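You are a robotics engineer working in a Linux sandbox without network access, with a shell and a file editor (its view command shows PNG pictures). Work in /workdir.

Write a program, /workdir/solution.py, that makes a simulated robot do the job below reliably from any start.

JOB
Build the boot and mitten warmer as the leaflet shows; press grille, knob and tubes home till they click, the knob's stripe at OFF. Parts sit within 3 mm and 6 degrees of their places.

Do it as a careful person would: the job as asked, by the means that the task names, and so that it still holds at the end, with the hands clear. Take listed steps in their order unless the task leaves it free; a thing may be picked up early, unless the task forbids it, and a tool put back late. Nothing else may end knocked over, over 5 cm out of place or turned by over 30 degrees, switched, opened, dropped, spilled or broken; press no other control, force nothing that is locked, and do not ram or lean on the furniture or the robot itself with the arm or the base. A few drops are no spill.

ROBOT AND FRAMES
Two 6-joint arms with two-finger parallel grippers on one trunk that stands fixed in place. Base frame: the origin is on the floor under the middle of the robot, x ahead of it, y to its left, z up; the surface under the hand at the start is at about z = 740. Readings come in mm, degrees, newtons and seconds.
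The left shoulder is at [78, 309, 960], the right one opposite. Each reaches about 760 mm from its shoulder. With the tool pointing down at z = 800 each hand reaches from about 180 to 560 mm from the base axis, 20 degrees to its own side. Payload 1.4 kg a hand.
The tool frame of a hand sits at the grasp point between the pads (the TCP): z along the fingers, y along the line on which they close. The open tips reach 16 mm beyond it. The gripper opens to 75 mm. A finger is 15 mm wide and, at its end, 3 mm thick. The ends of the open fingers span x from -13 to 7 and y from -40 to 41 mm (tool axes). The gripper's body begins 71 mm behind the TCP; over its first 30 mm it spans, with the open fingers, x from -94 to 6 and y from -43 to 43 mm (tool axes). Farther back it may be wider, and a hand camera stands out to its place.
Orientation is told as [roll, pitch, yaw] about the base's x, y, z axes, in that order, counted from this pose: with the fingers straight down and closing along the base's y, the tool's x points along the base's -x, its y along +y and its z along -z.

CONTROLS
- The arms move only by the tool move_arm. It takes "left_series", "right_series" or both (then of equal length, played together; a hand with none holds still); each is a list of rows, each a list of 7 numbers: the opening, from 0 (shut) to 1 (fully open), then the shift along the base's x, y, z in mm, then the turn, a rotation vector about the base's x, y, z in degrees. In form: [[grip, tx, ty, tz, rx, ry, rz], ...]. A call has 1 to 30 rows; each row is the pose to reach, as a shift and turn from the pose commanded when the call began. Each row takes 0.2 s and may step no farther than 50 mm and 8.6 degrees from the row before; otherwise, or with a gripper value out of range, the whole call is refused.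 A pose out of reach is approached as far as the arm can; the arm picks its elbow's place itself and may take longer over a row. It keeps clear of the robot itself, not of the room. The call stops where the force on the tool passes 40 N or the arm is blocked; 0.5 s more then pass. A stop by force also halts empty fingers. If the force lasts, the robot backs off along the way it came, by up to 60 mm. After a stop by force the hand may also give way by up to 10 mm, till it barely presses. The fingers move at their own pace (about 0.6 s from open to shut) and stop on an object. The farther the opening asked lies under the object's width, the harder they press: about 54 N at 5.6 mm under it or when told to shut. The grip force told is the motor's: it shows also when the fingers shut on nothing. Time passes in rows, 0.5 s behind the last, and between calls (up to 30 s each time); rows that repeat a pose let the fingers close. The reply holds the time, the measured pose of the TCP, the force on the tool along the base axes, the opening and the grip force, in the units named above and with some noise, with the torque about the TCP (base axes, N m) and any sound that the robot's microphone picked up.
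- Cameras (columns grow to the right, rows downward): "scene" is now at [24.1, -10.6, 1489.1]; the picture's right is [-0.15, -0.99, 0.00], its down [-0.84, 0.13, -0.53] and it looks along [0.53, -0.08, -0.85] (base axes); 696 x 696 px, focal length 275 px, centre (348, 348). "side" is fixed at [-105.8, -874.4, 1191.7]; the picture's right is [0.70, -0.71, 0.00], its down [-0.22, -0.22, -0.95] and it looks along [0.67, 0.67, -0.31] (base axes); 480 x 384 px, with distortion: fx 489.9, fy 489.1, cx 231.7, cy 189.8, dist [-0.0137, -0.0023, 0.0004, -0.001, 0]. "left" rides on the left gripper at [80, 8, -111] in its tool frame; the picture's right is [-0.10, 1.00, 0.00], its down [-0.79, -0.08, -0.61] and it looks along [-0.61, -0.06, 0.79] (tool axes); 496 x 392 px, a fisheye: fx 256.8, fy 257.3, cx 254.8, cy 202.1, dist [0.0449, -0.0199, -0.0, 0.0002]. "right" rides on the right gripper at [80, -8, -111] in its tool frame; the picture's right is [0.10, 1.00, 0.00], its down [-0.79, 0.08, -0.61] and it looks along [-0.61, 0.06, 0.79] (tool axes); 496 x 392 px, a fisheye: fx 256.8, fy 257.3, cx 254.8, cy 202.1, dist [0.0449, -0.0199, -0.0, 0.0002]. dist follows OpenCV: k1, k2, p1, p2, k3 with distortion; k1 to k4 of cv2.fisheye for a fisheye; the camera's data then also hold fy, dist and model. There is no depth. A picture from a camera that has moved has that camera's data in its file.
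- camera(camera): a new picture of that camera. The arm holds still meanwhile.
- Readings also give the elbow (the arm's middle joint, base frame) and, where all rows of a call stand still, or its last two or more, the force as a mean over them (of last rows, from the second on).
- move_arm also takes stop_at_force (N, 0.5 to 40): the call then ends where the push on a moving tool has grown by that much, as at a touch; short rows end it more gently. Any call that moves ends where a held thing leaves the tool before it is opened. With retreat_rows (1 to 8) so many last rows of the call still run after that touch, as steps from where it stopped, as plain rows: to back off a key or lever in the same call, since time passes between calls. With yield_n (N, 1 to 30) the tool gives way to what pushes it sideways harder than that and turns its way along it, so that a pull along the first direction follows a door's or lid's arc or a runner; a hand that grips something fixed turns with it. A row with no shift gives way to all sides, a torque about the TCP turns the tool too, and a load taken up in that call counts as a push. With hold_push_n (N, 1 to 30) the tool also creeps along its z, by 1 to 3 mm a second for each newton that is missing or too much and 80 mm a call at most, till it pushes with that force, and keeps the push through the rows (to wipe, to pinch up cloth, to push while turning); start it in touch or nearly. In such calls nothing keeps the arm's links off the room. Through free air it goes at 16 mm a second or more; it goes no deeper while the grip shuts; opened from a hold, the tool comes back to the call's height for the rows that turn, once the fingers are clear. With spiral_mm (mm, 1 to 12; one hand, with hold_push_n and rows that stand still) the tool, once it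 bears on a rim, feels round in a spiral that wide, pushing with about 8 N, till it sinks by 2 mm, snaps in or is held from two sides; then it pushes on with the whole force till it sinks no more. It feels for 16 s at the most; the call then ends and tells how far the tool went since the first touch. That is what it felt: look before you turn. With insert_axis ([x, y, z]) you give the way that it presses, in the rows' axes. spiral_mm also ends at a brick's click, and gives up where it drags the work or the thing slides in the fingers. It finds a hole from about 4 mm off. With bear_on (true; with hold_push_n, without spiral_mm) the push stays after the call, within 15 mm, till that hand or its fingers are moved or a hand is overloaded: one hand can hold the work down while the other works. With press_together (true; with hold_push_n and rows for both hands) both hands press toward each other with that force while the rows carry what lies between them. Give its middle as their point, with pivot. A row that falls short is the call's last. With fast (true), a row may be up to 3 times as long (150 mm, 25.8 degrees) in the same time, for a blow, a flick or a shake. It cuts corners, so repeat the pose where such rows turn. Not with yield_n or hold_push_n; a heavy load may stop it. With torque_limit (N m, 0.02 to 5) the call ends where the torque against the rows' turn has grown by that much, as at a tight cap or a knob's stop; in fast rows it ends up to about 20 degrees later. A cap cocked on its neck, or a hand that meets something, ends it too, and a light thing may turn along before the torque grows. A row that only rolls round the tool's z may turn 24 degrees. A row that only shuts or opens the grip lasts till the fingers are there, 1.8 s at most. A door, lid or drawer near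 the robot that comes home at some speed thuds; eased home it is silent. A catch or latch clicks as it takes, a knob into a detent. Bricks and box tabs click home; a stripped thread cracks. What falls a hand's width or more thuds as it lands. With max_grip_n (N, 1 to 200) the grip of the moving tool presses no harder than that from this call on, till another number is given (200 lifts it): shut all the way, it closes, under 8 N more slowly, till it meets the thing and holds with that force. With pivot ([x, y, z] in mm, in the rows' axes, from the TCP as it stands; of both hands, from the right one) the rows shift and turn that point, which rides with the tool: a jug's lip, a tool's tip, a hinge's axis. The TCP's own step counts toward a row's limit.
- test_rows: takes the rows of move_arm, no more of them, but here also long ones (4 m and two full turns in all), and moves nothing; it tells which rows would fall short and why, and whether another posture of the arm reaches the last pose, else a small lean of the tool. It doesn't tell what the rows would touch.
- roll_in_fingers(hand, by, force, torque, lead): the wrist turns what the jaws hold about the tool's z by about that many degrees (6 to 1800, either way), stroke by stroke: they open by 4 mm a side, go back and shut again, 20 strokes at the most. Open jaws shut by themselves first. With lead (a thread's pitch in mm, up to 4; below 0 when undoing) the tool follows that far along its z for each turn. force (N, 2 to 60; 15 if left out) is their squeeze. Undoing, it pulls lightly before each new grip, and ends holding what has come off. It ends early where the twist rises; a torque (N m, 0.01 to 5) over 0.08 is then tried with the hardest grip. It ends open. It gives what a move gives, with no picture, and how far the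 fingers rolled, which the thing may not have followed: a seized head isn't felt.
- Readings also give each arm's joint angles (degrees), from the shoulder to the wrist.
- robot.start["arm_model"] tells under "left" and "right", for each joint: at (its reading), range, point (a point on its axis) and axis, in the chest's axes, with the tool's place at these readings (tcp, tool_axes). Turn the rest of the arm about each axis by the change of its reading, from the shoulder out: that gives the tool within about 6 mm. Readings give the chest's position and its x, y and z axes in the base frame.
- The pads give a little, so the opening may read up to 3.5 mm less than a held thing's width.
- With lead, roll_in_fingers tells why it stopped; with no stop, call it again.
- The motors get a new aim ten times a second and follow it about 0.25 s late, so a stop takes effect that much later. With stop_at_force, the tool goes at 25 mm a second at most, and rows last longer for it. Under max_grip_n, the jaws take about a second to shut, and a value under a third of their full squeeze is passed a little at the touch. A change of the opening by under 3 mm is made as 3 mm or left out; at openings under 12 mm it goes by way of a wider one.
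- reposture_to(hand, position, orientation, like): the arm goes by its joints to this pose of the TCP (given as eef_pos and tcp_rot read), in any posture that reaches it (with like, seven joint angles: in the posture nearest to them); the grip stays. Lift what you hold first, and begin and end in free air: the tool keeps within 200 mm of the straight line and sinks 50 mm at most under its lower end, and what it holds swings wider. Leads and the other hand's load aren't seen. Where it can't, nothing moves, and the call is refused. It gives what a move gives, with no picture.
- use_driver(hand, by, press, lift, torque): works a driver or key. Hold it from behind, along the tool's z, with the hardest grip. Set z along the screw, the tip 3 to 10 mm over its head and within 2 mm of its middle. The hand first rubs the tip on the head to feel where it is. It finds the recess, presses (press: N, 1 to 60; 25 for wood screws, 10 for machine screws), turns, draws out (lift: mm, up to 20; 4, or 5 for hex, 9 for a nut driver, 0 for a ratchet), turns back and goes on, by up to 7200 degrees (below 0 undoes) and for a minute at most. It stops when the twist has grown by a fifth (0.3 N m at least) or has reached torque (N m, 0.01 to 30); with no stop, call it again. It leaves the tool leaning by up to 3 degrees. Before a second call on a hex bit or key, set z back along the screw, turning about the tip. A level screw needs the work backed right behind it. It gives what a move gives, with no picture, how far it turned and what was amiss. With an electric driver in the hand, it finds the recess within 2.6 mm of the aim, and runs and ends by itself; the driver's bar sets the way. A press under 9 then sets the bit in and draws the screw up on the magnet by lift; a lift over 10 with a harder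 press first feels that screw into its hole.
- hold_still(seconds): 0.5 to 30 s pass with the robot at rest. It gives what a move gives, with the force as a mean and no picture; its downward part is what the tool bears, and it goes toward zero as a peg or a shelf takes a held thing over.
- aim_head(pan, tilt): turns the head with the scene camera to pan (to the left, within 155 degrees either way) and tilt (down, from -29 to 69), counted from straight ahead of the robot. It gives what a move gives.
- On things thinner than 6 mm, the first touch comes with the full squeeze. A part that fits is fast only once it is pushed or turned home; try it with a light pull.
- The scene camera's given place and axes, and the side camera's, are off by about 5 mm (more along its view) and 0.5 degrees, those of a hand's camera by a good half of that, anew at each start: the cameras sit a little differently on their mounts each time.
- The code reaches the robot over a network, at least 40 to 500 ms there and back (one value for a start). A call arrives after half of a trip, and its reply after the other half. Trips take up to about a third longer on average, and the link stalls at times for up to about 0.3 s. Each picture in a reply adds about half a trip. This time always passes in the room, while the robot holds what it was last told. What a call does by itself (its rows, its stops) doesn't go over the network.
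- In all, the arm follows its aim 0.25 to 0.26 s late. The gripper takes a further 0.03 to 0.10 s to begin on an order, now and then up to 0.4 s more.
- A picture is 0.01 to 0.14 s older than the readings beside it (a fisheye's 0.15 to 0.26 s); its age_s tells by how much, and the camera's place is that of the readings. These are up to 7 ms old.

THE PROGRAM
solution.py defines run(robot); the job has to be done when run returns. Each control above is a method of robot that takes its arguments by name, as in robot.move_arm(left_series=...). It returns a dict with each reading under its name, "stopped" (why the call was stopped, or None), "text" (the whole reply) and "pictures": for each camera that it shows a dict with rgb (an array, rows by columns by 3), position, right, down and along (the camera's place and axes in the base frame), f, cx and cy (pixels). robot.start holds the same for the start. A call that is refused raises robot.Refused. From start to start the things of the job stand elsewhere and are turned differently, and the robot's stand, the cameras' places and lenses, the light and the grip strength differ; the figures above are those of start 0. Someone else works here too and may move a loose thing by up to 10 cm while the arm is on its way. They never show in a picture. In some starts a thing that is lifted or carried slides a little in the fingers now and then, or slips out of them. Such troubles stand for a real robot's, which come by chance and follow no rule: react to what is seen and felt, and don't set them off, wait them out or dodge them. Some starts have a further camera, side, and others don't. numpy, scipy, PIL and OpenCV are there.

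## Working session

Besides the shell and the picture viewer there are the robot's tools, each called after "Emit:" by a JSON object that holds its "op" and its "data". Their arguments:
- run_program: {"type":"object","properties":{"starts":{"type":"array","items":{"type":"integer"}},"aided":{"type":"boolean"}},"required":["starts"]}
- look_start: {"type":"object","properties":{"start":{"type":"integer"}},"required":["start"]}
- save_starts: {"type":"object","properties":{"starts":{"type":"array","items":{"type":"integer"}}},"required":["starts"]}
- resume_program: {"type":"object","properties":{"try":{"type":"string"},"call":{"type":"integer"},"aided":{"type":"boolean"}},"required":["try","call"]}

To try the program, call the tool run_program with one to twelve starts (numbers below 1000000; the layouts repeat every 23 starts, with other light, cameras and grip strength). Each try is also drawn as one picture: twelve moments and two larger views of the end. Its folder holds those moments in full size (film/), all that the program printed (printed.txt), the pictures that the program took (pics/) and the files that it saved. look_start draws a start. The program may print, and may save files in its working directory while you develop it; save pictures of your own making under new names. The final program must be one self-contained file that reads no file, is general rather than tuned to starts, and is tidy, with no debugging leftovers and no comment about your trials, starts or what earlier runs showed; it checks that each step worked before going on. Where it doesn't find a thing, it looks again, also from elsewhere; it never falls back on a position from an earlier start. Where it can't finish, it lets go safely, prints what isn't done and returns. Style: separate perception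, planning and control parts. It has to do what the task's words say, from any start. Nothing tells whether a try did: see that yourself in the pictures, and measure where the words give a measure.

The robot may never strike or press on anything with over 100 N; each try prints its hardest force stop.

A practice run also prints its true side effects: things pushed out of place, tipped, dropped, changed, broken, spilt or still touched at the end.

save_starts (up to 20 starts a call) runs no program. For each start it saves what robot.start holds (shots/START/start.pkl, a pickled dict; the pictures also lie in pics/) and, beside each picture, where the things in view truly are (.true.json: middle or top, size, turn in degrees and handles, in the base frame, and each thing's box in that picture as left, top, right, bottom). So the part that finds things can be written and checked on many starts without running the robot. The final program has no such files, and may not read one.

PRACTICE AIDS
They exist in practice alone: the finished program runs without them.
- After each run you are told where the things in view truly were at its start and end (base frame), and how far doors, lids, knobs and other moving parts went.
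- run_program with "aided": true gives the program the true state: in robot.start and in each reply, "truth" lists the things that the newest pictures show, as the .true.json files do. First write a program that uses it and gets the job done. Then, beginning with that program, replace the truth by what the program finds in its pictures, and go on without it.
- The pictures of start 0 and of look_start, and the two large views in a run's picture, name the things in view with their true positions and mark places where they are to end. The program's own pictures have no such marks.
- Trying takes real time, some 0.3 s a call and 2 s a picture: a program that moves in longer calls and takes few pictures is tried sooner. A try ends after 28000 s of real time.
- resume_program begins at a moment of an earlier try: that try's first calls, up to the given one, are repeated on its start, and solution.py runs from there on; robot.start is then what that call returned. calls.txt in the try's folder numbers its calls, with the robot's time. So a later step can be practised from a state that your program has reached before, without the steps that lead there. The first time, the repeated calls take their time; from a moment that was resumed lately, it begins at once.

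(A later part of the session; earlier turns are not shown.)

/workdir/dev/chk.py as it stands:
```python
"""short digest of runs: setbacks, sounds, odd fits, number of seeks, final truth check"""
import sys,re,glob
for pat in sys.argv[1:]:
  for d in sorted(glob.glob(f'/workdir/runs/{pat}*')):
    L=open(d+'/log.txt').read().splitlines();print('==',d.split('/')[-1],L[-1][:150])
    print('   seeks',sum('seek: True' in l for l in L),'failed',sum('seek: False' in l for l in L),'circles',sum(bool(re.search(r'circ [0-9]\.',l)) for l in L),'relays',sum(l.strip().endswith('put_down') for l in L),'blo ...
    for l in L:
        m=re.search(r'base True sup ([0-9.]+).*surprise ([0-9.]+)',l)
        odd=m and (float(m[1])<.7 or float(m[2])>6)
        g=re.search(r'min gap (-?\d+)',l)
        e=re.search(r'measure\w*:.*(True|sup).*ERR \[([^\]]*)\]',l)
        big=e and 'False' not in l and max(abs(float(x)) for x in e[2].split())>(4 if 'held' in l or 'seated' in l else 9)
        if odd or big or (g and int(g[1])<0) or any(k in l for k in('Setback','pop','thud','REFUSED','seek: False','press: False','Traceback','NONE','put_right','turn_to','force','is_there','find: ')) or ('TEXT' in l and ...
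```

Emit:
{"op": "run_program", "data": {"starts": [610,611,621,622,623,624,625,626,627,628,631,637], "aided": true}}

```text
start 610: the program ran to its end; ended at 968 s after 497 calls; force stops 0; side effects: none; picture: runs/049_start610/film.png
truly, at the start (base frame, mm): blower base middle [574.0, -66.0, 773.0], turned -47.0 degrees; fan impeller middle [453.0, 174.0, 753.0], turned -171.0 degrees; charcoal cartridge middle [365.0, 35.0, 760.0], turned -74.0 degrees; charcoal cartridge middle [353.0, -459.0, 760.0], turned -45.0 degrees; boot nozzle middle [357.0, -347.0, 774.0], turned 122.0 degrees; mitten nozzle middle [596.0, -570.0, 779.0], turned 8.0 degrees; mitten nozzle middle [430.0, -309.0, 779.0], turned -44.0 degrees; boot nozzle middle [437.0, -398.0, 774.0], turned 63.0 degrees; long air tube middle [658.0, 535.0, 756.0], turned 66.0 degrees; short air tube middle [693.0, 219.0, 756.0], turned 157.0 degrees; short air tube middle [520.0, 218.0, 756.0], turned 2.0 degrees; long air tube middle [685.0, 306.0, 762.0], turned -111.0 degrees; fan grille middle [426.0, 262.0, 750.0], turned 108.0 degrees; timer knob middle [361.0, -554.0, 749.0], turned -68.0 degrees; nozzle rack middle [550.0, -370.0, 749.0], turned -90.0 degrees; tube board middle [592.0, 270.0, 753.0], turned -101.0 degrees
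truly, at the end (base frame, mm): blower base middle [574.0, -66.0, 773.0], turned -47.0 degrees; fan impeller middle [484.0, -19.0, 788.0], turned -150.0 degrees; charcoal cartridge middle [573.0, -115.0, 795.0], turned -143.0 degrees; charcoal cartridge middle [535.0, -75.0, 795.0], turned -139.0 degrees; boot nozzle middle [527.0, 41.0, 927.0], turned 135.0 degrees; mitten nozzle middle [626.0, -68.0, 886.0], turned 99.0 degrees; mitten nozzle middle [577.0, -13.0, 886.0], turned 80.0 degrees; boot nozzle middle [677.0, -122.0, 927.0], turned 31.0 degrees; long air tube middle [677.0, -122.0, 843.0], turned -115.0 degrees; short air tube middle [627.0, -68.0, 820.0], turned 138.0 degrees; short air tube middle [577.0, -13.0, 820.0], turned -27.0 degrees; long air tube middle [527.0, 41.0, 843.0], turned -5.0 degrees; fan grille middle [484.0, -19.0, 799.0], turned -75.0 degrees; timer knob middle [620.0, -167.0, 805.0], turned -47.0 degrees
[25 48s] Setback: the impeller is not as expected.
[497 968s] UNDONE [] real 1232s cpu 75s pics 118

start 611: the program ran to its end; ended at 956 s after 466 calls; force stops 0; side effects: none; picture: runs/049_start611/film.png
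truly, at the start (base frame, mm): blower base middle [460.0, -50.0, 773.0], turned -90.0 degrees; fan impeller middle [397.0, 420.0, 753.0], turned 11.0 degrees; charcoal cartridge middle [347.0, -238.0, 760.0], turned 119.0 degrees; charcoal cartridge middle [321.0, -72.0, 760.0], turned 156.0 degrees; boot nozzle middle [580.0, -406.0, 774.0], turned 174.0 degrees; mitten nozzle middle [563.0, -482.0, 779.0], turned 136.0 degrees; mitten nozzle middle [357.0, -303.0, 779.0], turned 105.0 degrees; boot nozzle middle [520.0, -295.0, 774.0], turned 33.0 degrees; long air tube middle [582.0, 364.0, 756.0], turned -159.0 degrees; short air tube middle [592.0, 238.0, 756.0], turned 126.0 degrees; short air tube middle [576.0, 105.0, 756.0], turned -22.0 degrees; long air tube middle [512.0, 275.0, 768.0], turned 84.0 degrees; fan grille middle [411.0, 289.0, 750.0], turned 27.0 degrees; timer knob middle [336.0, -403.0, 749.0], turned -166.0 degrees; tube board middle [500.0, 270.0, 753.0], turned -90.0 degrees; nozzle rack middle [472.0, -409.0, 749.0], turned -88.0 degrees
truly, at the end (base frame, mm): blower base middle [460.0, -50.0, 773.0], turned -90.0 degrees; fan impeller middle [426.0, 45.0, 788.0], turned 136.0 degrees; charcoal cartridge middle [426.0, -86.0, 795.0], turned 0.0 degrees; charcoal cartridge middle [426.0, -30.0, 795.0], turned -46.0 degrees; boot nozzle middle [498.0, 61.0, 927.0], turned -111.0 degrees; mitten nozzle middle [498.0, -12.0, 886.0], turned -171.0 degrees; mitten nozzle middle [498.0, -86.0, 886.0], turned 171.0 degrees; boot nozzle middle [498.0, -161.0, 927.0], turned 85.0 degrees; long air tube middle [498.0, 61.0, 843.0], turned -1.0 degrees; short air tube middle [498.0, -87.0, 820.0], turned 82.0 degrees; short air tube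 middle [498.0, -13.0, 820.0], turned 10.0 degrees; long air tube middle [498.0, -161.0, 843.0], turned -164.0 degrees; fan grille middle [426.0, 45.0, 799.0], turned -108.0 degrees; timer knob middle [426.0, -155.0, 805.0], turned -90.0 degrees; nozzle rack middle [472.0, -409.0, 749.0], turned -88.0 degrees
[26 53s] Setback: the impeller is not as expected.
[466 956s] UNDONE [] real 1189s cpu 64s pics 114

start 621: the program ran to its end; ended at 1120 s after 536 calls; force stops 0; side effects: none; picture: runs/049_start621/film.png
truly, at the start (base frame, mm): blower base middle [537.0, -80.0, 773.0], turned -90.0 degrees; fan impeller middle [357.0, -56.0, 753.0], turned -165.0 degrees; charcoal cartridge middle [405.0, -191.0, 760.0], turned -70.0 degrees; charcoal cartridge middle [385.0, -381.0, 760.0], turned -78.0 degrees; boot nozzle middle [626.0, -543.0, 774.0], turned 49.0 degrees; mitten nozzle middle [348.0, -170.0, 779.0], turned 169.0 degrees; mitten nozzle middle [363.0, -309.0, 779.0], turned -132.0 degrees; boot nozzle middle [656.0, -292.0, 774.0], turned 177.0 degrees; long air tube middle [454.0, 302.0, 756.0], turned 141.0 degrees; short air tube middle [499.0, 181.0, 756.0], turned 0.0 degrees; short air tube middle [616.0, 149.0, 762.0], turned -134.0 degrees; long air tube middle [624.0, 281.0, 763.0], turned -64.0 degrees; fan grille middle [373.0, 263.0, 750.0], turned 155.0 degrees; timer knob middle [422.0, -127.0, 749.0], turned 101.0 degrees; tube board middle [552.0, 275.0, 753.0], turned -89.0 degrees; nozzle rack middle [550.0, -370.0, 749.0], turned -90.0 degrees
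truly, at the end (base frame, mm): blower base middle [537.0, -80.0, 773.0], turned -90.0 degrees; fan impeller middle [503.0, 15.0, 788.0], turned 68.0 degrees; charcoal cartridge middle [503.0, -59.0, 795.0], turned -153.0 degrees; charcoal cartridge middle [503.0, -115.0, 795.0], turned -48.0 degrees; boot nozzle middle [575.0, 31.0, 927.0], turned 134.0 degrees; mitten nozzle middle [575.0, -116.0, 886.0], turned 87.0 degrees; mitten nozzle middle [575.0, -43.0, 886.0], turned -125.0 degrees; boot nozzle middle [575.0, -190.0, 927.0], turned 147.0 degrees; long air tube middle [575.0, 31.0, 843.0], turned 29.0 degrees; short air tube middle [575.0, -117.0, 820.0], turned 179.0 degrees; short air tube middle [575.0, -43.0, 820.0], turned 107.0 degrees; long air tube middle [575.0, -191.0, 843.0], turned -161.0 degrees; fan grille middle [503.0, 15.0, 799.0], turned -146.0 degrees; timer knob middle [503.0, -185.0, 805.0], turned -88.0 degrees
[389 820s] Setback: the long tube does not go in.
[536 1120s] UNDONE [] real 1431s cpu 78s pics 120

start 622: the program ran to its end; ended at 1065 s after 533 calls; force stops 0; side effects: none; picture: runs/049_start622/film.png
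truly, at the start (base frame, mm): blower base middle [430.0, 30.0, 773.0], turned -92.0 degrees; fan impeller middle [343.0, 259.0, 753.0], turned -88.0 degrees; charcoal cartridge middle [283.0, 69.0, 760.0], turned 166.0 degrees; charcoal cartridge middle [373.0, -385.0, 760.0], turned 162.0 degrees; boot nozzle middle [262.0, -109.0, 774.0], turned 38.0 degrees; mitten nozzle middle [333.0, -251.0, 779.0], turned -37.0 degrees; mitten nozzle middle [627.0, -382.0, 779.0], turned 115.0 degrees; boot nozzle middle [259.0, -14.0, 774.0], turned 123.0 degrees; long air tube middle [398.0, 431.0, 756.0], turned -26.0 degrees; short air tube middle [539.0, 299.0, 756.0], turned 174.0 degrees; short air tube middle [563.0, 238.0, 756.0], turned 127.0 degrees; long air tube middle [591.0, 359.0, 756.0], turned 36.0 degrees; fan grille middle [328.0, 378.0, 750.0], turned 100.0 degrees; timer knob middle [276.0, -346.0, 749.0], turned -165.0 degrees; nozzle rack middle [450.0, -270.0, 749.0], turned -90.0 degrees; tube board middle [495.0, 368.0, 753.0], turned -97.0 degrees
truly, at the end (base frame, mm): blower base middle [432.0, 30.0, 773.0], turned -93.0 degrees; fan impeller middle [403.0, 126.0, 788.0], turned 50.0 degrees; charcoal cartridge middle [398.0, 52.0, 795.0], turned -25.0 degrees; charcoal cartridge middle [395.0, -4.0, 795.0], turned 31.0 degrees; boot nozzle middle [463.0, -83.0, 927.0], turned 27.0 degrees; mitten nozzle middle [467.0, -9.0, 886.0], turned 109.0 degrees; mitten nozzle middle [471.0, 65.0, 886.0], turned 135.0 degrees; boot nozzle middle [475.0, 139.0, 927.0], turned 144.0 degrees; long air tube middle [463.0, -83.0, 843.0], turned -108.0 degrees; short air tube middle [472.0, 65.0, 820.0], turned -8.0 degrees; short air tube middle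 [467.0, -9.0, 820.0], turned 48.0 degrees; long air tube middle [476.0, 139.0, 843.0], turned -25.0 degrees; fan grille middle [403.0, 127.0, 799.0], turned 171.0 degrees; timer knob middle [392.0, -73.0, 805.0], turned -94.0 degrees; tube board middle [495.0, 368.0, 753.0], turned -97.0 degrees; nozzle rack middle [450.0, -270.0, 749.0], turned -90.0 degrees
[26 56s] Setback: the impeller is not as expected.
[328 654s] Setback: the short tube is not as expected.
[533 1065s] UNDONE [] real 1327s cpu 87s pics 129

start 623: the program ran to its end; ended at 1035 s after 483 calls; force stops 0; side effects: none; picture: runs/049_start623/film.png
truly, at the start (base frame, mm): blower base middle [504.0, -13.0, 773.0], turned 168.0 degrees; fan impeller middle [439.0, 157.0, 753.0], turned -172.0 degrees; charcoal cartridge middle [359.0, -155.0, 760.0], turned -6.0 degrees; charcoal cartridge middle [281.0, -91.0, 760.0], turned -115.0 degrees; boot nozzle middle [671.0, -284.0, 774.0], turned 39.0 degrees; mitten nozzle middle [366.0, -315.0, 779.0], turned -125.0 degrees; mitten nozzle middle [588.0, -373.0, 779.0], turned -121.0 degrees; boot nozzle middle [350.0, -244.0, 774.0], turned -83.0 degrees; long air tube middle [581.0, 445.0, 765.0], turned -124.0 degrees; short air tube middle [473.0, 407.0, 768.0], turned 100.0 degrees; short air tube middle [401.0, 256.0, 756.0], turned -167.0 degrees; long air tube middle [592.0, 381.0, 762.0], turned -102.0 degrees; fan grille middle [357.0, 253.0, 750.0], turned 88.0 degrees; timer knob middle [415.0, -246.0, 749.0], turned 47.0 degrees; nozzle rack middle [500.0, -270.0, 749.0], turned -90.0 degrees; tube board middle [502.0, 412.0, 753.0], turned -116.0 degrees
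truly, at the end (base frame, mm): blower base middle [504.0, -13.0, 773.0], turned 168.0 degrees; fan impeller middle [604.0, 1.0, 788.0], turned 155.0 degrees; charcoal cartridge middle [530.0, 16.0, 795.0], turned 14.0 degrees; charcoal cartridge middle [475.0, 27.0, 795.0], turned 41.0 degrees; boot nozzle middle [605.0, -74.0, 927.0], turned 35.0 degrees; mitten nozzle middle [459.0, -43.0, 886.0], turned 20.0 degrees; mitten nozzle middle [532.0, -58.0, 886.0], turned -50.0 degrees; boot nozzle middle [387.0, -27.0, 927.0], turned -117.0 degrees; long air tube middle [387.0, -27.0, 843.0], turned -18.0 degrees; short air tube middle [532.0, -58.0, 820.0], turned -148.0 degrees; short air tube middle [459.0, -43.0, 820.0], turned -132.0 degrees; long air tube middle [604.0, -73.0, 843.0], turned 177.0 degrees; fan grille middle [604.0, 0.0, 799.0], turned -6.0 degrees; timer knob middle [408.0, 42.0, 805.0], turned 168.0 degrees; tube board middle [502.0, 412.0, 753.0], turned -116.0 degrees
[483 1035s] UNDONE [] real 1211s cpu 63s pics 115

start 624: the program ran to its end; ended at 1071 s after 492 calls; force stops 0; side effects: none; picture: runs/049_start624/film.png
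truly, at the start (base frame, mm): blower base middle [480.0, 46.0, 773.0], turned -134.0 degrees; fan impeller middle [302.0, 459.0, 753.0], turned 24.0 degrees; charcoal cartridge middle [275.0, -119.0, 760.0], turned -154.0 degrees; charcoal cartridge middle [345.0, -268.0, 760.0], turned -127.0 degrees; boot nozzle middle [602.0, -358.0, 774.0], turned 168.0 degrees; mitten nozzle middle [281.0, -200.0, 779.0], turned 159.0 degrees; mitten nozzle middle [411.0, -451.0, 779.0], turned -42.0 degrees; boot nozzle middle [278.0, -21.0, 774.0], turned -23.0 degrees; long air tube middle [582.0, 641.0, 756.0], turned 65.0 degrees; short air tube middle [626.0, 377.0, 756.0], turned -51.0 degrees; short air tube middle [470.0, 298.0, 756.0], turned 74.0 degrees; long air tube middle [554.0, 451.0, 768.0], turned 92.0 degrees; fan grille middle [300.0, 275.0, 750.0], turned -98.0 degrees; timer knob middle [322.0, -344.0, 749.0], turned 116.0 degrees; nozzle rack middle [450.0, -270.0, 749.0], turned -90.0 degrees; tube board middle [540.0, 381.0, 753.0], turned -75.0 degrees
truly, at the end (base frame, mm): blower base middle [480.0, 46.0, 773.0], turned -134.0 degrees; fan impeller middle [521.0, 139.0, 788.0], turned 174.0 degrees; charcoal cartridge middle [469.0, 84.0, 795.0], turned -167.0 degrees; charcoal cartridge middle [431.0, 44.0, 795.0], turned 114.0 degrees; boot nozzle middle [431.0, -60.0, 927.0], turned 154.0 degrees; mitten nozzle middle [482.0, -7.0, 886.0], turned 139.0 degrees; mitten nozzle middle [533.0, 46.0, 886.0], turned 51.0 degrees; boot nozzle middle [584.0, 100.0, 927.0], turned 62.0 degrees; long air tube middle [431.0, -60.0, 843.0], turned 108.0 degrees; short air tube middle [482.0, -7.0, 820.0], turned 113.0 degrees; short air tube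 middle [533.0, 47.0, 820.0], turned -171.0 degrees; long air tube middle [584.0, 100.0, 843.0], turned -12.0 degrees; fan grille middle [521.0, 138.0, 799.0], turned 95.0 degrees; timer knob middle [383.0, -6.0, 805.0], turned -135.0 degrees; nozzle rack middle [450.0, -270.0, 749.0], turned -90.0 degrees; tube board middle [539.0, 381.0, 753.0], turned -75.0 degrees
[60 136s] Setback: the grille is not as expected.
[492 1071s] UNDONE [] real 1268s cpu 93s pics 116

start 625: the program ran to its end; ended at 1155 s after 507 calls; force stops 0; side effects: none; picture: runs/049_start625/film.png
truly, at the start (base frame, mm): blower base middle [462.0, 6.0, 773.0], turned -180.0 degrees; fan impeller middle [487.0, 168.0, 753.0], turned 16.0 degrees; charcoal cartridge middle [390.0, -241.0, 760.0], turned 68.0 degrees; charcoal cartridge middle [376.0, -386.0, 760.0], turned 98.0 degrees; boot nozzle middle [506.0, -213.0, 780.0], turned 27.0 degrees; mitten nozzle middle [276.0, -208.0, 779.0], turned -160.0 degrees; mitten nozzle middle [531.0, -135.0, 779.0], turned 103.0 degrees; boot nozzle middle [334.0, -137.0, 774.0], turned 4.0 degrees; long air tube middle [480.0, 506.0, 756.0], turned -19.0 degrees; short air tube middle [569.0, 303.0, 762.0], turned 25.0 degrees; short air tube middle [420.0, 318.0, 756.0], turned 135.0 degrees; long air tube middle [506.0, 412.0, 768.0], turned 96.0 degrees; fan grille middle [329.0, 333.0, 750.0], turned 178.0 degrees; timer knob middle [378.0, -438.0, 749.0], turned 88.0 degrees; nozzle rack middle [503.0, -312.0, 749.0], turned -92.0 degrees; tube board middle [519.0, 352.0, 753.0], turned -108.0 degrees
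truly, at the end (base frame, mm): blower base middle [462.0, 6.0, 773.0], turned -180.0 degrees; fan impeller middle [557.0, 41.0, 788.0], turned 44.0 degrees; charcoal cartridge middle [482.0, 40.0, 795.0], turned 137.0 degrees; charcoal cartridge middle [427.0, 40.0, 795.0], turned 9.0 degrees; boot nozzle middle [574.0, -31.0, 927.0], turned 20.0 degrees; mitten nozzle middle [425.0, -32.0, 886.0], turned 74.0 degrees; mitten nozzle middle [500.0, -32.0, 886.0], turned 125.0 degrees; boot nozzle middle [352.0, -32.0, 927.0], turned -34.0 degrees; long air tube middle [352.0, -32.0, 843.0], turned -14.0 degrees; short air tube middle [426.0, -32.0, 820.0], turned -165.0 degrees; short air tube middle [500.0, -32.0, 820.0], turned 36.0 degrees; long air tube middle [574.0, -31.0, 843.0], turned -176.0 degrees; fan grille middle [557.0, 41.0, 799.0], turned 104.0 degrees; timer knob middle [357.0, 40.0, 805.0], turned 180.0 degrees; tube board middle [519.0, 352.0, 753.0], turned -108.0 degrees; nozzle rack middle [502.0, -312.0, 749.0], turned -92.0 degrees
[507 1155s] UNDONE [] real 1347s cpu 89s pics 119

start 626: the program ran to its end; ended at 910 s after 471 calls; force stops 0; side effects: none; picture: runs/049_start626/film.png
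truly, at the start (base frame, mm): blower base middle [541.0, -23.0, 773.0], turned -89.0 degrees; fan impeller middle [369.0, 67.0, 753.0], turned 130.0 degrees; charcoal cartridge middle [687.0, -409.0, 760.0], turned 20.0 degrees; charcoal cartridge middle [427.0, -431.0, 760.0], turned 15.0 degrees; boot nozzle middle [652.0, -321.0, 774.0], turned -61.0 degrees; mitten nozzle middle [408.0, -146.0, 779.0], turned 52.0 degrees; mitten nozzle middle [425.0, -537.0, 779.0], turned -114.0 degrees; boot nozzle middle [419.0, -369.0, 774.0], turned 106.0 degrees; long air tube middle [563.0, 499.0, 756.0], turned -87.0 degrees; short air tube middle [407.0, 278.0, 756.0], turned -136.0 degrees; short air tube middle [578.0, 192.0, 768.0], turned -15.0 degrees; long air tube middle [595.0, 324.0, 765.0], turned 119.0 degrees; fan grille middle [408.0, 346.0, 750.0], turned -17.0 degrees; timer knob middle [511.0, -512.0, 749.0], turned -10.0 degrees; nozzle rack middle [550.0, -320.0, 749.0], turned -90.0 degrees; tube board middle [544.0, 297.0, 753.0], turned -89.0 degrees
truly, at the end (base frame, mm): blower base middle [541.0, -23.0, 773.0], turned -89.0 degrees; fan impeller middle [505.0, 71.0, 788.0], turned -11.0 degrees; charcoal cartridge middle [507.0, -4.0, 795.0], turned 104.0 degrees; charcoal cartridge middle [508.0, -60.0, 795.0], turned -118.0 degrees; boot nozzle middle [577.0, 88.0, 927.0], turned -41.0 degrees; mitten nozzle middle [579.0, -60.0, 886.0], turned 88.0 degrees; mitten nozzle middle [578.0, 15.0, 886.0], turned -88.0 degrees; boot nozzle middle [581.0, -133.0, 927.0], turned 161.0 degrees; long air tube middle [577.0, 88.0, 843.0], turned 8.0 degrees; short air tube middle [578.0, 14.0, 820.0], turned 1.0 degrees; short air tube middle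 [580.0, -60.0, 820.0], turned 95.0 degrees; long air tube middle [581.0, -134.0, 843.0], turned 180.0 degrees; fan grille middle [505.0, 71.0, 799.0], turned -38.0 degrees; timer knob middle [509.0, -129.0, 805.0], turned -89.0 degrees
[471 910s] UNDONE [] real 1168s cpu 59s pics 112

start 627: the program ran to its end; ended at 971 s after 510 calls; force stops 0; side effects: none; picture: runs/049_start627/film.png
truly, at the start (base frame, mm): blower base middle [419.0, -81.0, 773.0], turned -90.0 degrees; fan impeller middle [279.0, -217.0, 753.0], turned 117.0 degrees; charcoal cartridge middle [472.0, -594.0, 760.0], turned -54.0 degrees; charcoal cartridge middle [579.0, -432.0, 760.0], turned 67.0 degrees; boot nozzle middle [630.0, -291.0, 774.0], turned 106.0 degrees; mitten nozzle middle [336.0, -298.0, 779.0], turned 20.0 degrees; mitten nozzle middle [410.0, -613.0, 779.0], turned -111.0 degrees; boot nozzle middle [393.0, -456.0, 774.0], turned -144.0 degrees; long air tube middle [469.0, 398.0, 763.0], turned -111.0 degrees; short air tube middle [479.0, 275.0, 756.0], turned 144.0 degrees; short air tube middle [516.0, 209.0, 756.0], turned 16.0 degrees; long air tube middle [559.0, 355.0, 768.0], turned 113.0 degrees; fan grille middle [410.0, 267.0, 750.0], turned 89.0 degrees; timer knob middle [417.0, -331.0, 749.0], turned -103.0 degrees; nozzle rack middle [500.0, -420.0, 749.0], turned -90.0 degrees; tube board middle [586.0, 288.0, 753.0], turned -69.0 degrees
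truly, at the end (base frame, mm): blower base middle [419.0, -81.0, 773.0], turned -90.0 degrees; fan impeller middle [385.0, 14.0, 788.0], turned 156.0 degrees; charcoal cartridge middle [385.0, -117.0, 795.0], turned -1.0 degrees; charcoal cartridge middle [384.0, -61.0, 795.0], turned 59.0 degrees; boot nozzle middle [457.0, 31.0, 927.0], turned -180.0 degrees; mitten nozzle middle [457.0, -118.0, 886.0], turned 118.0 degrees; mitten nozzle middle [457.0, -43.0, 886.0], turned -89.0 degrees; boot nozzle middle [458.0, -191.0, 927.0], turned -159.0 degrees; long air tube middle [457.0, 30.0, 843.0], turned 107.0 degrees; short air tube middle [457.0, -118.0, 820.0], turned -157.0 degrees; short air tube middle [457.0, -44.0, 820.0], turned -173.0 degrees; long air tube middle [457.0, -192.0, 843.0], turned -165.0 degrees; fan grille middle [385.0, 14.0, 799.0], turned -15.0 degrees; timer knob middle [385.0, -186.0, 805.0], turned -89.0 degrees; nozzle rack middle [500.0, -420.0, 749.0], turned -90.0 degrees
[510 971s] UNDONE [] real 1260s cpu 91s pics 123

start 628: the program ran to its end; ended at 896 s after 462 calls; force stops 0; side effects: none; picture: runs/049_start628/film.png
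truly, at the start (base frame, mm): blower base middle [363.0, 36.0, 773.0], turned -94.0 degrees; fan impeller middle [629.0, 388.0, 753.0], turned -40.0 degrees; charcoal cartridge middle [540.0, -9.0, 760.0], turned -88.0 degrees; charcoal cartridge middle [659.0, -117.0, 760.0], turned -150.0 degrees; boot nozzle middle [601.0, -21.0, 774.0], turned 102.0 degrees; mitten nozzle middle [502.0, 61.0, 779.0], turned 139.0 degrees; mitten nozzle middle [584.0, -426.0, 779.0], turned 8.0 degrees; boot nozzle middle [370.0, -174.0, 774.0], turned -141.0 degrees; long air tube middle [518.0, 591.0, 762.0], turned 10.0 degrees; short air tube middle [427.0, 394.0, 756.0], turned -176.0 degrees; short air tube middle [421.0, 303.0, 756.0], turned 163.0 degrees; long air tube middle [429.0, 535.0, 756.0], turned 166.0 degrees; fan grille middle [341.0, 368.0, 750.0], turned 40.0 degrees; timer knob middle [401.0, -293.0, 749.0], turned -119.0 degrees; nozzle rack middle [500.0, -220.0, 749.0], turned -90.0 degrees; tube board middle [504.0, 400.0, 753.0], turned -88.0 degrees
truly, at the end (base frame, mm): blower base middle [363.0, 36.0, 773.0], turned -94.0 degrees; fan impeller middle [335.0, 133.0, 788.0], turned -157.0 degrees; charcoal cartridge middle [330.0, 59.0, 795.0], turned -174.0 degrees; charcoal cartridge middle [327.0, 2.0, 795.0], turned -65.0 degrees; boot nozzle middle [408.0, 144.0, 927.0], turned 61.0 degrees; mitten nozzle middle [404.0, 71.0, 886.0], turned 75.0 degrees; mitten nozzle middle [398.0, -4.0, 886.0], turned 116.0 degrees; boot nozzle middle [393.0, -77.0, 927.0], turned 5.0 degrees; long air tube middle [393.0, -77.0, 843.0], turned 124.0 degrees; short air tube middle [403.0, 70.0, 820.0], turned 102.0 degrees; short air tube middle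 [398.0, -4.0, 820.0], turned 176.0 degrees; long air tube middle [408.0, 144.0, 843.0], turned -35.0 degrees; fan grille middle [336.0, 133.0, 799.0], turned -10.0 degrees; timer knob middle [322.0, -67.0, 805.0], turned -94.0 degrees; tube board middle [504.0, 400.0, 753.0], turned -88.0 degrees
[462 896s] UNDONE [] real 1198s cpu 71s pics 107

start 631: the program ran to its end; ended at 965 s after 440 calls; force stops 0; side effects: none; picture: runs/049_start631/film.png
truly, at the start (base frame, mm): blower base middle [492.0, 24.0, 773.0], turned -95.0 degrees; fan impeller middle [306.0, 186.0, 753.0], turned -75.0 degrees; charcoal cartridge middle [278.0, -106.0, 760.0], turned 21.0 degrees; charcoal cartridge middle [651.0, -178.0, 760.0], turned 119.0 degrees; boot nozzle middle [411.0, -456.0, 774.0], turned 74.0 degrees; mitten nozzle middle [403.0, -206.0, 779.0], turned 88.0 degrees; mitten nozzle middle [318.0, -34.0, 779.0], turned -140.0 degrees; boot nozzle middle [391.0, -380.0, 774.0], turned -125.0 degrees; long air tube middle [418.0, 558.0, 756.0], turned -144.0 degrees; short air tube middle [557.0, 348.0, 756.0], turned 99.0 degrees; short air tube middle [422.0, 282.0, 764.0], turned -62.0 degrees; long air tube middle [410.0, 385.0, 764.0], turned -107.0 degrees; fan grille middle [380.0, 457.0, 750.0], turned 70.0 degrees; timer knob middle [337.0, -266.0, 749.0], turned 98.0 degrees; nozzle rack middle [500.0, -320.0, 749.0], turned -90.0 degrees; tube board middle [474.0, 369.0, 753.0], turned -86.0 degrees
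truly, at the end (base frame, mm): blower base middle [492.0, 24.0, 773.0], turned -95.0 degrees; fan impeller middle [466.0, 122.0, 788.0], turned 100.0 degrees; charcoal cartridge middle [455.0, -10.0, 795.0], turned 2.0 degrees; charcoal cartridge middle [460.0, 47.0, 795.0], turned 106.0 degrees; boot nozzle middle [539.0, 131.0, 927.0], turned -157.0 degrees; mitten nozzle middle [526.0, -16.0, 886.0], turned 75.0 degrees; mitten nozzle middle [533.0, 57.0, 886.0], turned -77.0 degrees; boot nozzle middle [520.0, -90.0, 927.0], turned -100.0 degrees; long air tube middle [521.0, -90.0, 843.0], turned 70.0 degrees; short air tube middle [527.0, -16.0, 820.0], turned 55.0 degrees; short air tube middle [533.0, 58.0, 820.0], turned 133.0 degrees; long air tube middle [539.0, 131.0, 843.0], turned -7.0 degrees; fan grille middle [466.0, 121.0, 799.0], turned -174.0 degrees; timer knob middle [449.0, -78.0, 805.0], turned -95.0 degrees; tube board middle [474.0, 369.0, 753.0], turned -86.0 degrees
[440 965s] UNDONE [] real 1192s cpu 52s pics 102

start 637: the program ran to its end; ended at 1126 s after 506 calls; force stops 0; side effects: none; picture: runs/049_start637/film.png
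truly, at the start (base frame, mm): blower base middle [565.0, -71.0, 773.0], turned 1.0 degrees; fan impeller middle [377.0, 75.0, 753.0], turned 103.0 degrees; charcoal cartridge middle [366.0, -75.0, 760.0], turned -96.0 degrees; charcoal cartridge middle [358.0, -352.0, 760.0], turned 130.0 degrees; boot nozzle middle [435.0, -432.0, 774.0], turned -151.0 degrees; mitten nozzle middle [569.0, -188.0, 779.0], turned -61.0 degrees; mitten nozzle middle [501.0, -212.0, 779.0], turned 30.0 degrees; boot nozzle middle [430.0, -257.0, 774.0], turned -119.0 degrees; long air tube middle [771.0, 236.0, 756.0], turned -58.0 degrees; short air tube middle [548.0, 219.0, 763.0], turned 147.0 degrees; short air tube middle [698.0, 57.0, 756.0], turned 147.0 degrees; long air tube middle [544.0, 269.0, 762.0], turned -104.0 degrees; fan grille middle [443.0, 365.0, 750.0], turned 98.0 degrees; timer knob middle [721.0, -369.0, 749.0], turned 64.0 degrees; nozzle rack middle [550.0, -370.0, 749.0], turned -90.0 degrees
truly, at the end (base frame, mm): blower base middle [565.0, -71.0, 773.0], turned 1.0 degrees; fan impeller middle [470.0, -106.0, 788.0], turned -70.0 degrees; charcoal cartridge middle [545.0, -105.0, 795.0], turned -154.0 degrees; charcoal cartridge middle [601.0, -105.0, 795.0], turned -109.0 degrees; boot nozzle middle [676.0, -31.0, 927.0], turned -127.0 degrees; mitten nozzle middle [527.0, -33.0, 886.0], turned -142.0 degrees; mitten nozzle middle [601.0, -32.0, 886.0], turned 31.0 degrees; boot nozzle middle [453.0, -34.0, 927.0], turned -58.0 degrees; long air tube middle [675.0, -31.0, 843.0], turned 81.0 degrees; short air tube middle [527.0, -33.0, 820.0], turned 91.0 degrees; short air tube middle [601.0, -32.0, 820.0], turned -129.0 degrees; long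 air tube middle [453.0, -34.0, 843.0], turned -14.0 degrees; fan grille middle [470.0, -106.0, 799.0], turned 18.0 degrees; timer knob middle [670.0, -103.0, 805.0], turned 2.0 degrees
[94 199s] Setback: the knob is not as expected.
[506 1126s] UNDONE [] real 1356s cpu 130s pics 123
```

```bash
cd /workdir; ls; ls dev | head -100; wc -l src/*.py; diff -rq src dev/src_049
```

```text
build.py
cal.pkl
cal2.pkl
cases
dev
montage.py
old
pics
runs
shots
solution.py
src
start0
t1.py
t10.py
t11.py
t12.py
t2.py
t3.py
t4.py
t5.py
t6.py
t7.py
t8.py
t9.py
view
__pycache__
basefit.py
chk.py
col.py
core.py
core_old.py
crop.py
dchain.py
dl.py
drag.py
drift.py
drop.py
dry.py
dtop.py
dwhy.py
e1.py
e2.py
e30.py
e31.py
e40.py
e41.py
e42.py
e43.py
e44.py
e50.py
e51.py
e52.py
e53.py
e54.py
e55.py
e56.py
ed.py
errmodel.py
exp1.py
exp2.py
exp3.py
exp4.py
exp4lib.py
exp5.py
far.py
full.py
good019.py
harness.py
hf.py
ins.py
k1.py
k2.py
k3.py
k4.py
k5.py
k6.py
k7.py
kin.py
lid.py
lying.py
mc.py
mc2.py
mid.py
miss.py
mix.py
moves.py
ms.py
ob.py
p.py
pb.py
pb2.py
pc.py
pic.py
pr.py
rb.py
rb2.py
reach.py
redo.py
res.py
rid.py
roll.py
s.py
scr.py
sh.py
sheet.py
smoke.py
solution_036.py
src_024
src_030
src_034
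src_036
src_037
src_043
src_048
src_049
st.py
sv.py
t.py
t1.py
t2.py
t3.py
t4.py
tb.py
tb2.py
tb3.py
   212 src/a_geometry.py
   171 src/b_robot.py
   402 src/c_kit.py
   124 src/d_calibration.py
   366 src/e_vision.py
   437 src/f_perception.py
   475 src/g_planning.py
   234 src/h_control.py
   601 src/i_job.py
  3022 total
```

```bash
cd /workdir/dev; python chk.py 049 | head -120
```

```text
== 049_start610 [497   968] UNDONE [] real 1232s cpu 75s pics 118
   seeks 13 failed 1 circles 9 relays 3 blocked 0
   [ 25    48] Setback: the impeller is not as expected.
   [ 27    53]   is_there: impeller False [456.9 178.6 753.6] lean 0 ERR [ 74.8 -25.8   0.6] tilt est 0 true 0 
   [ 27    53]   find: impeller [380.9 204.6 753. ] lean 0 ERR [-1.4 -0.7  0. ] tilt est 0 true 0 
   [119   222]   seek: False 
   [337   659]  measure_held: sup 0.97 vis 0.44 moved 1.8mm 0.4d at [-9.  -0.1 -1.1] ax -43.0 -0.0 ERR [6.3 0.4 1.4] tilt est 1 true 1 
   [403   790]  measure_held: sup 0.94 vis 0.73 moved 0.8mm 0.6d at [-21.2   0.2  32.9] ax 42.5 0.3 ERR [-4.2  2.1  2.7] tilt est 90 true 89 
   [417   821]  route: right 26 min gap -3 
   [453   891]  measure_held: sup 0.87 vis 0.58 moved 0.4mm 0.5d at [-0.2 -0.1  7.4] ax -39.4 0.0 ERR [ 5.3 -0.4  1. ] tilt est 2 true 0 
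   [479   938]  measure_held: sup 0.87 vis 0.59 moved 0.7mm 0.2d at [-2.  -0.1  7.5] ax -52.5 0.2 ERR [4.7 0.5 2.2] tilt est 0 true 1 
== 049_start611 [466   956] UNDONE [] real 1189s cpu 64s pics 114
   seeks 13 failed 0 circles 0 relays 3 blocked 0
   [ 26    53] Setback: the impeller is not as expected.
   [ 28    58]   is_there: impeller False [390.6 419.8 753.7] lean 0 ERR [ 0.4 62.6  0.7] tilt est 0 true 0 
   [ 28    58]   find: impeller [391.4 356.7 753. ] lean 0 ERR [ 1.  -0.5  0. ] tilt est 0 true 0 
== 049_start621 [536  1120] UNDONE [] real 1431s cpu 78s pics 120
   seeks 13 failed 8 circles 24 relays 3 blocked 0
   [132   260]   measure_held: sup 0.80 vis 0.41 moved 1.4mm 0.6d at [-2.2  0.4 24.1] ax 5.7 -0.2 ERR [ 0.8 -0.8 -4.2] tilt est 1 true 2 
   [154   298]  measure_held: sup 0.90 vis 0.61 moved 0.8mm 1.4d at [-0.3  0.1 25.2] ax 1.2 -0.0 ERR [ 2.6  0.5 -4.1] tilt est 2 true 1 
   [158   307]   measure_held: sup 0.76 vis 0.42 moved 0.4mm 0.4d at [ 0.3  0.3 25.2] ax 0.2 0.1 ERR [ 1.2 -1.6 -4.1] tilt est 1 true 3 
   [326   667]   seek: False 
   [334   687]   seek: False 
   [337   691]   measure_held: sup 0.78 vis 0.38 moved 0.8mm 0.6d at [-1.6 -1.   6.7] ax -66.0 0.2 ERR [-5.6 13.5  2.7] tilt est 3 true 4 
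   [342   707]   seek: False 
   [345   710]   measure_held: sup 0.90 vis 0.33 moved 17.8mm 2.6d at [-3.4  0.4 25.4] ax -63.2 0.0 ERR [ 0.5 -2.7 -5. ] tilt est 3 true 1 
   [354   732]   seek: False 
   [357   735]   measure_held: sup 0.84 vis 0.32 moved 0.7mm 0.1d at [-1.2  0.3 23.3] ax -66.1 -0.2 ERR [-0.3  1.  -6. ] tilt est 5 true 6 
   [363   756]   seek: False 
   [371   775]   seek: False 
   [380   798]   seek: False 
   [388   818]   seek: False 
   [389   820] Setback: the long tube does not go in.
== 049_start622 [533  1065] UNDONE [] real 1327s cpu 87s pics 129
   seeks 13 failed 0 circles 6 relays 4 blocked 0
   [ 26    56] Setback: the impeller is not as expected.
   [ 28    59]   is_there: impeller False [341.7 258.5 753.7] lean 0 ERR [ 91.  -34.7   0.7] tilt est 0 true 0 
   [ 28    59]   find: impeller [249.8 292.9 753. ] lean 0 ERR [-1.3 -1.5  0. ] tilt est 0 true 0 
   [141   273]   measure_held: sup 0.85 vis 0.46 moved 1.6mm 0.5d at [-1.2  0.4 24.2] ax 0.5 0.1 ERR [ 2.2 -1.6 -4.3] tilt est 1 true 1 
   [182   357]  look: left base True sup 0.84 vis 0.21 moved 4.8mm 2.2d surprise 6.4 
   [306   629]   TEXT move_arm None pop
   [308   630]   route: left 45 min gap -6 
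   [315   639] put_right 
   [328   654] Setback: the short tube is not as expected.
   [329   656] put_right 
== 049_start623 [483  1035] UNDONE [] real 1211s cpu 63s pics 115
   seeks 13 failed 0 circles 4 relays 2 blocked 0
   [127   279] put_right 
   [143   308]  turn_to_off 
   [153   327]  is_there: cartridge False [275.9 -95.6 760. ] lean 0 ERR [-36.5  55.5  -0. ] tilt est 0 true 0 
   [153   327]  find: cartridge [ 312.5 -150.6  760. ] lean 0 ERR [-0.1  0.3  0. ] tilt est 0 true 0 
   [166   355]  measure_held: sup 0.97 vis 0.56 moved 1.3mm 1.4d at [-3.  -0.1 24.3] ax 11.2 0.2 ERR [-0.2  1.2 -4.7] tilt est 2 true 0 
   [171   368]   measure_held: sup 0.88 vis 0.42 moved 1.3mm 0.9d at [-2.9  0.2 24.3] ax 10.8 0.2 ERR [ 1.  -0.5 -4.2] tilt est 1 true 2 
   [193   412]  measure_held: sup 0.95 vis 0.62 moved 1.6mm 1.1d at [ 6.1  0.  23.7] ax -29.0 -0.0 ERR [ 3.6  4.6 -2.1] tilt est 2 true 0 
   [216   467]   is_there: short tube False [472.6 409.  757.7] lean 88 ERR [  7.1   6.  -10.3] tilt est 88 true 90 
   [216   467]   find: short tube [490.6 439.  757.8] lean 90 ERR [ 25.3  35.9 -10.2] tilt est 90 true 90 
   [239   518]   is_there: short tube False [490.6 439.  757.8] lean 90 ERR [ 26.1  35.2 -10.2] tilt est 90 true 90 
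   [239   518]   find: short tube [473.2 408.9 757.7] lean 88 ERR [  8.5   5.2 -10.3] tilt est 88 true 90 
== 049_start624 [492  1071] UNDONE [] real 1268s cpu 93s pics 116
   seeks 13 failed 0 circles 9 relays 3 blocked 0
   [ 60   136] Setback: the grille is not as expected.
   [ 62   139]   is_there: grille False [287.5 272.5 750.8] lean 0 ERR [10.7 89.1  0.8] tilt est 0 true 0 
   [ 62   139]   find: grille [278.5 184.2 750.5] lean 0 ERR [1.2 0.9 0.5] tilt est 0 true 0 
   [342   757]  measure_held: sup 0.79 vis 0.71 moved 5.0mm 0.8d at [-17.4   0.2  23.1] ax -137.0 0.1 ERR [ 5.9 -2.3  0.7] tilt est 90 true 91 
== 049_start625 [507  1155] UNDONE [] real 1347s cpu 89s pics 119
   seeks 13 failed 2 circles 5 relays 4 blocked 0
   [ 98   205]  measure_held: sup 0.99 vis 0.61 moved 0.8mm 0.1d at [ 0.3  0.1 14.7] ax 0.1 -0.0 ERR [ 1.3 -4.   4.2] tilt est 0 true 0 yaw err 0.7 
   [242   551]   seek: False 
   [297   679]  measure_held: sup 0.84 vis 0.66 moved 1.0mm 1.0d at [-5.4 -0.2  7.3] ax 43.2 0.3 ERR [-4.2  0.3  0.2] tilt est 90 true 90 
   [357   810]   mount: seek: False 
== 049_start626 [471   910] UNDONE [] real 1168s cpu 59s pics 112
   seeks 13 failed 0 circles 9 relays 2 blocked 0
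   [118   214] put_right 
   [134   236]  turn_to_off 
   [180   319]  measure_held: sup 1.00 vis 0.71 moved 1.5mm 0.1d at [10.5  0.  20.9] ax -42.4 0.1 ERR [ 4.1  0.4 -0.9] tilt est 1 true 1 
   [184   326]   measure_held: sup 0.94 vis 0.53 moved 0.7mm 0.2d at [11.2 -0.1 21.2] ax -42.2 -0.2 ERR [ 0.7  4.1 -1. ] tilt est 0 true 1 
== 049_start627 [510   971] UNDONE [] real 1260s cpu 91s pics 123
   seeks 13 failed 0 circles 2 relays 5 blocked 0
   [156   277]   measure_held: sup 1.00 vis 0.62 moved 0.8mm 1.0d at [ 7.7  0.2 23.4] ax -24.0 0.1 ERR [ 4.1 -1.7 -2.8] tilt est 1 true 2 
   [172   314]  measure: long tube True sup 0.66 vis 0.42 moved 15.8mm 4.6d [561.5 358.8 754.3] lean 85 ERR [  1.1   2.6 -13.7] tilt est 85 true 90 
== 049_start628 [462   896] UNDONE [] real 1198s cpu 71s pics 107
   seeks 13 failed 1 circles 10 relays 2 blocked 0
   [ 32    60]  measure_held: sup 0.85 vis 0.74 moved 2.9mm 0.3d at [ 5.5  0.1 18.8] ax -25.0 0.3 ERR [4.3 2.9 1.6] tilt est 1 true 0 
   [164   314]  measure_held: sup 1.00 vis 0.61 moved 2.3mm 0.8d at [ 4.7  0.1 17.6] ax -38.7 0.1 ERR [ 4.6  3.3 -0.9] tilt est 0 true 1 
   [250   476]  measure_held: sup 0.92 vis 0.52 moved 1.8mm 0.1d at [-1.5  0.  10.1] ax -54.0 0.0 ERR [ 0.2  4.1 -1.9] tilt est 90 true 90 
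   [309   592]   mount: seek: False 
   [337   650]  measure_held: sup 0.94 vis 0.57 moved 0.8mm 0.2d at [0.7 0.2 8.1] ax -89.7 -0.0 ERR [-0.9  5.1 -0.6] tilt est 90 true 90 
== 049_start631 [440   965] UNDONE [] real 1192s cpu 52s pics 102
   seeks 13 failed 3 circles 13 relays 1 blocked 0
   [192   415]   seek: False 
   [334   727]   seek: False 
   [342   748]   seek: False 
== 049_start637 [506  1126] UNDONE [] real 1356s cpu 130s pics 123
   seeks 13 failed 0 circles 7 relays 3 blocked 0
   [ 94   199] Setback: the knob is not as expected.
   [ 96   204]   is_there: knob False [ 743.4 -363.8  749.6] lean 0 ERR [ -2.8 -63.5   0.6] tilt est 0 true 0 yaw err -8.2 
   [ 96   204]   find: knob [ 748.  -299.6  749.5] lean 0 ERR [1.9 0.7 0.5] tilt est 0 true 0 yaw err -3.0 
   [161   338]  measure_held: sup 1.00 vis 0.69 moved 1.4mm 0.6d at [ 8.3  0.4 22.6] ax -34.3 -0.0 ERR [ 4.5 -4.2 -1.1] tilt est 1 true 1 
```

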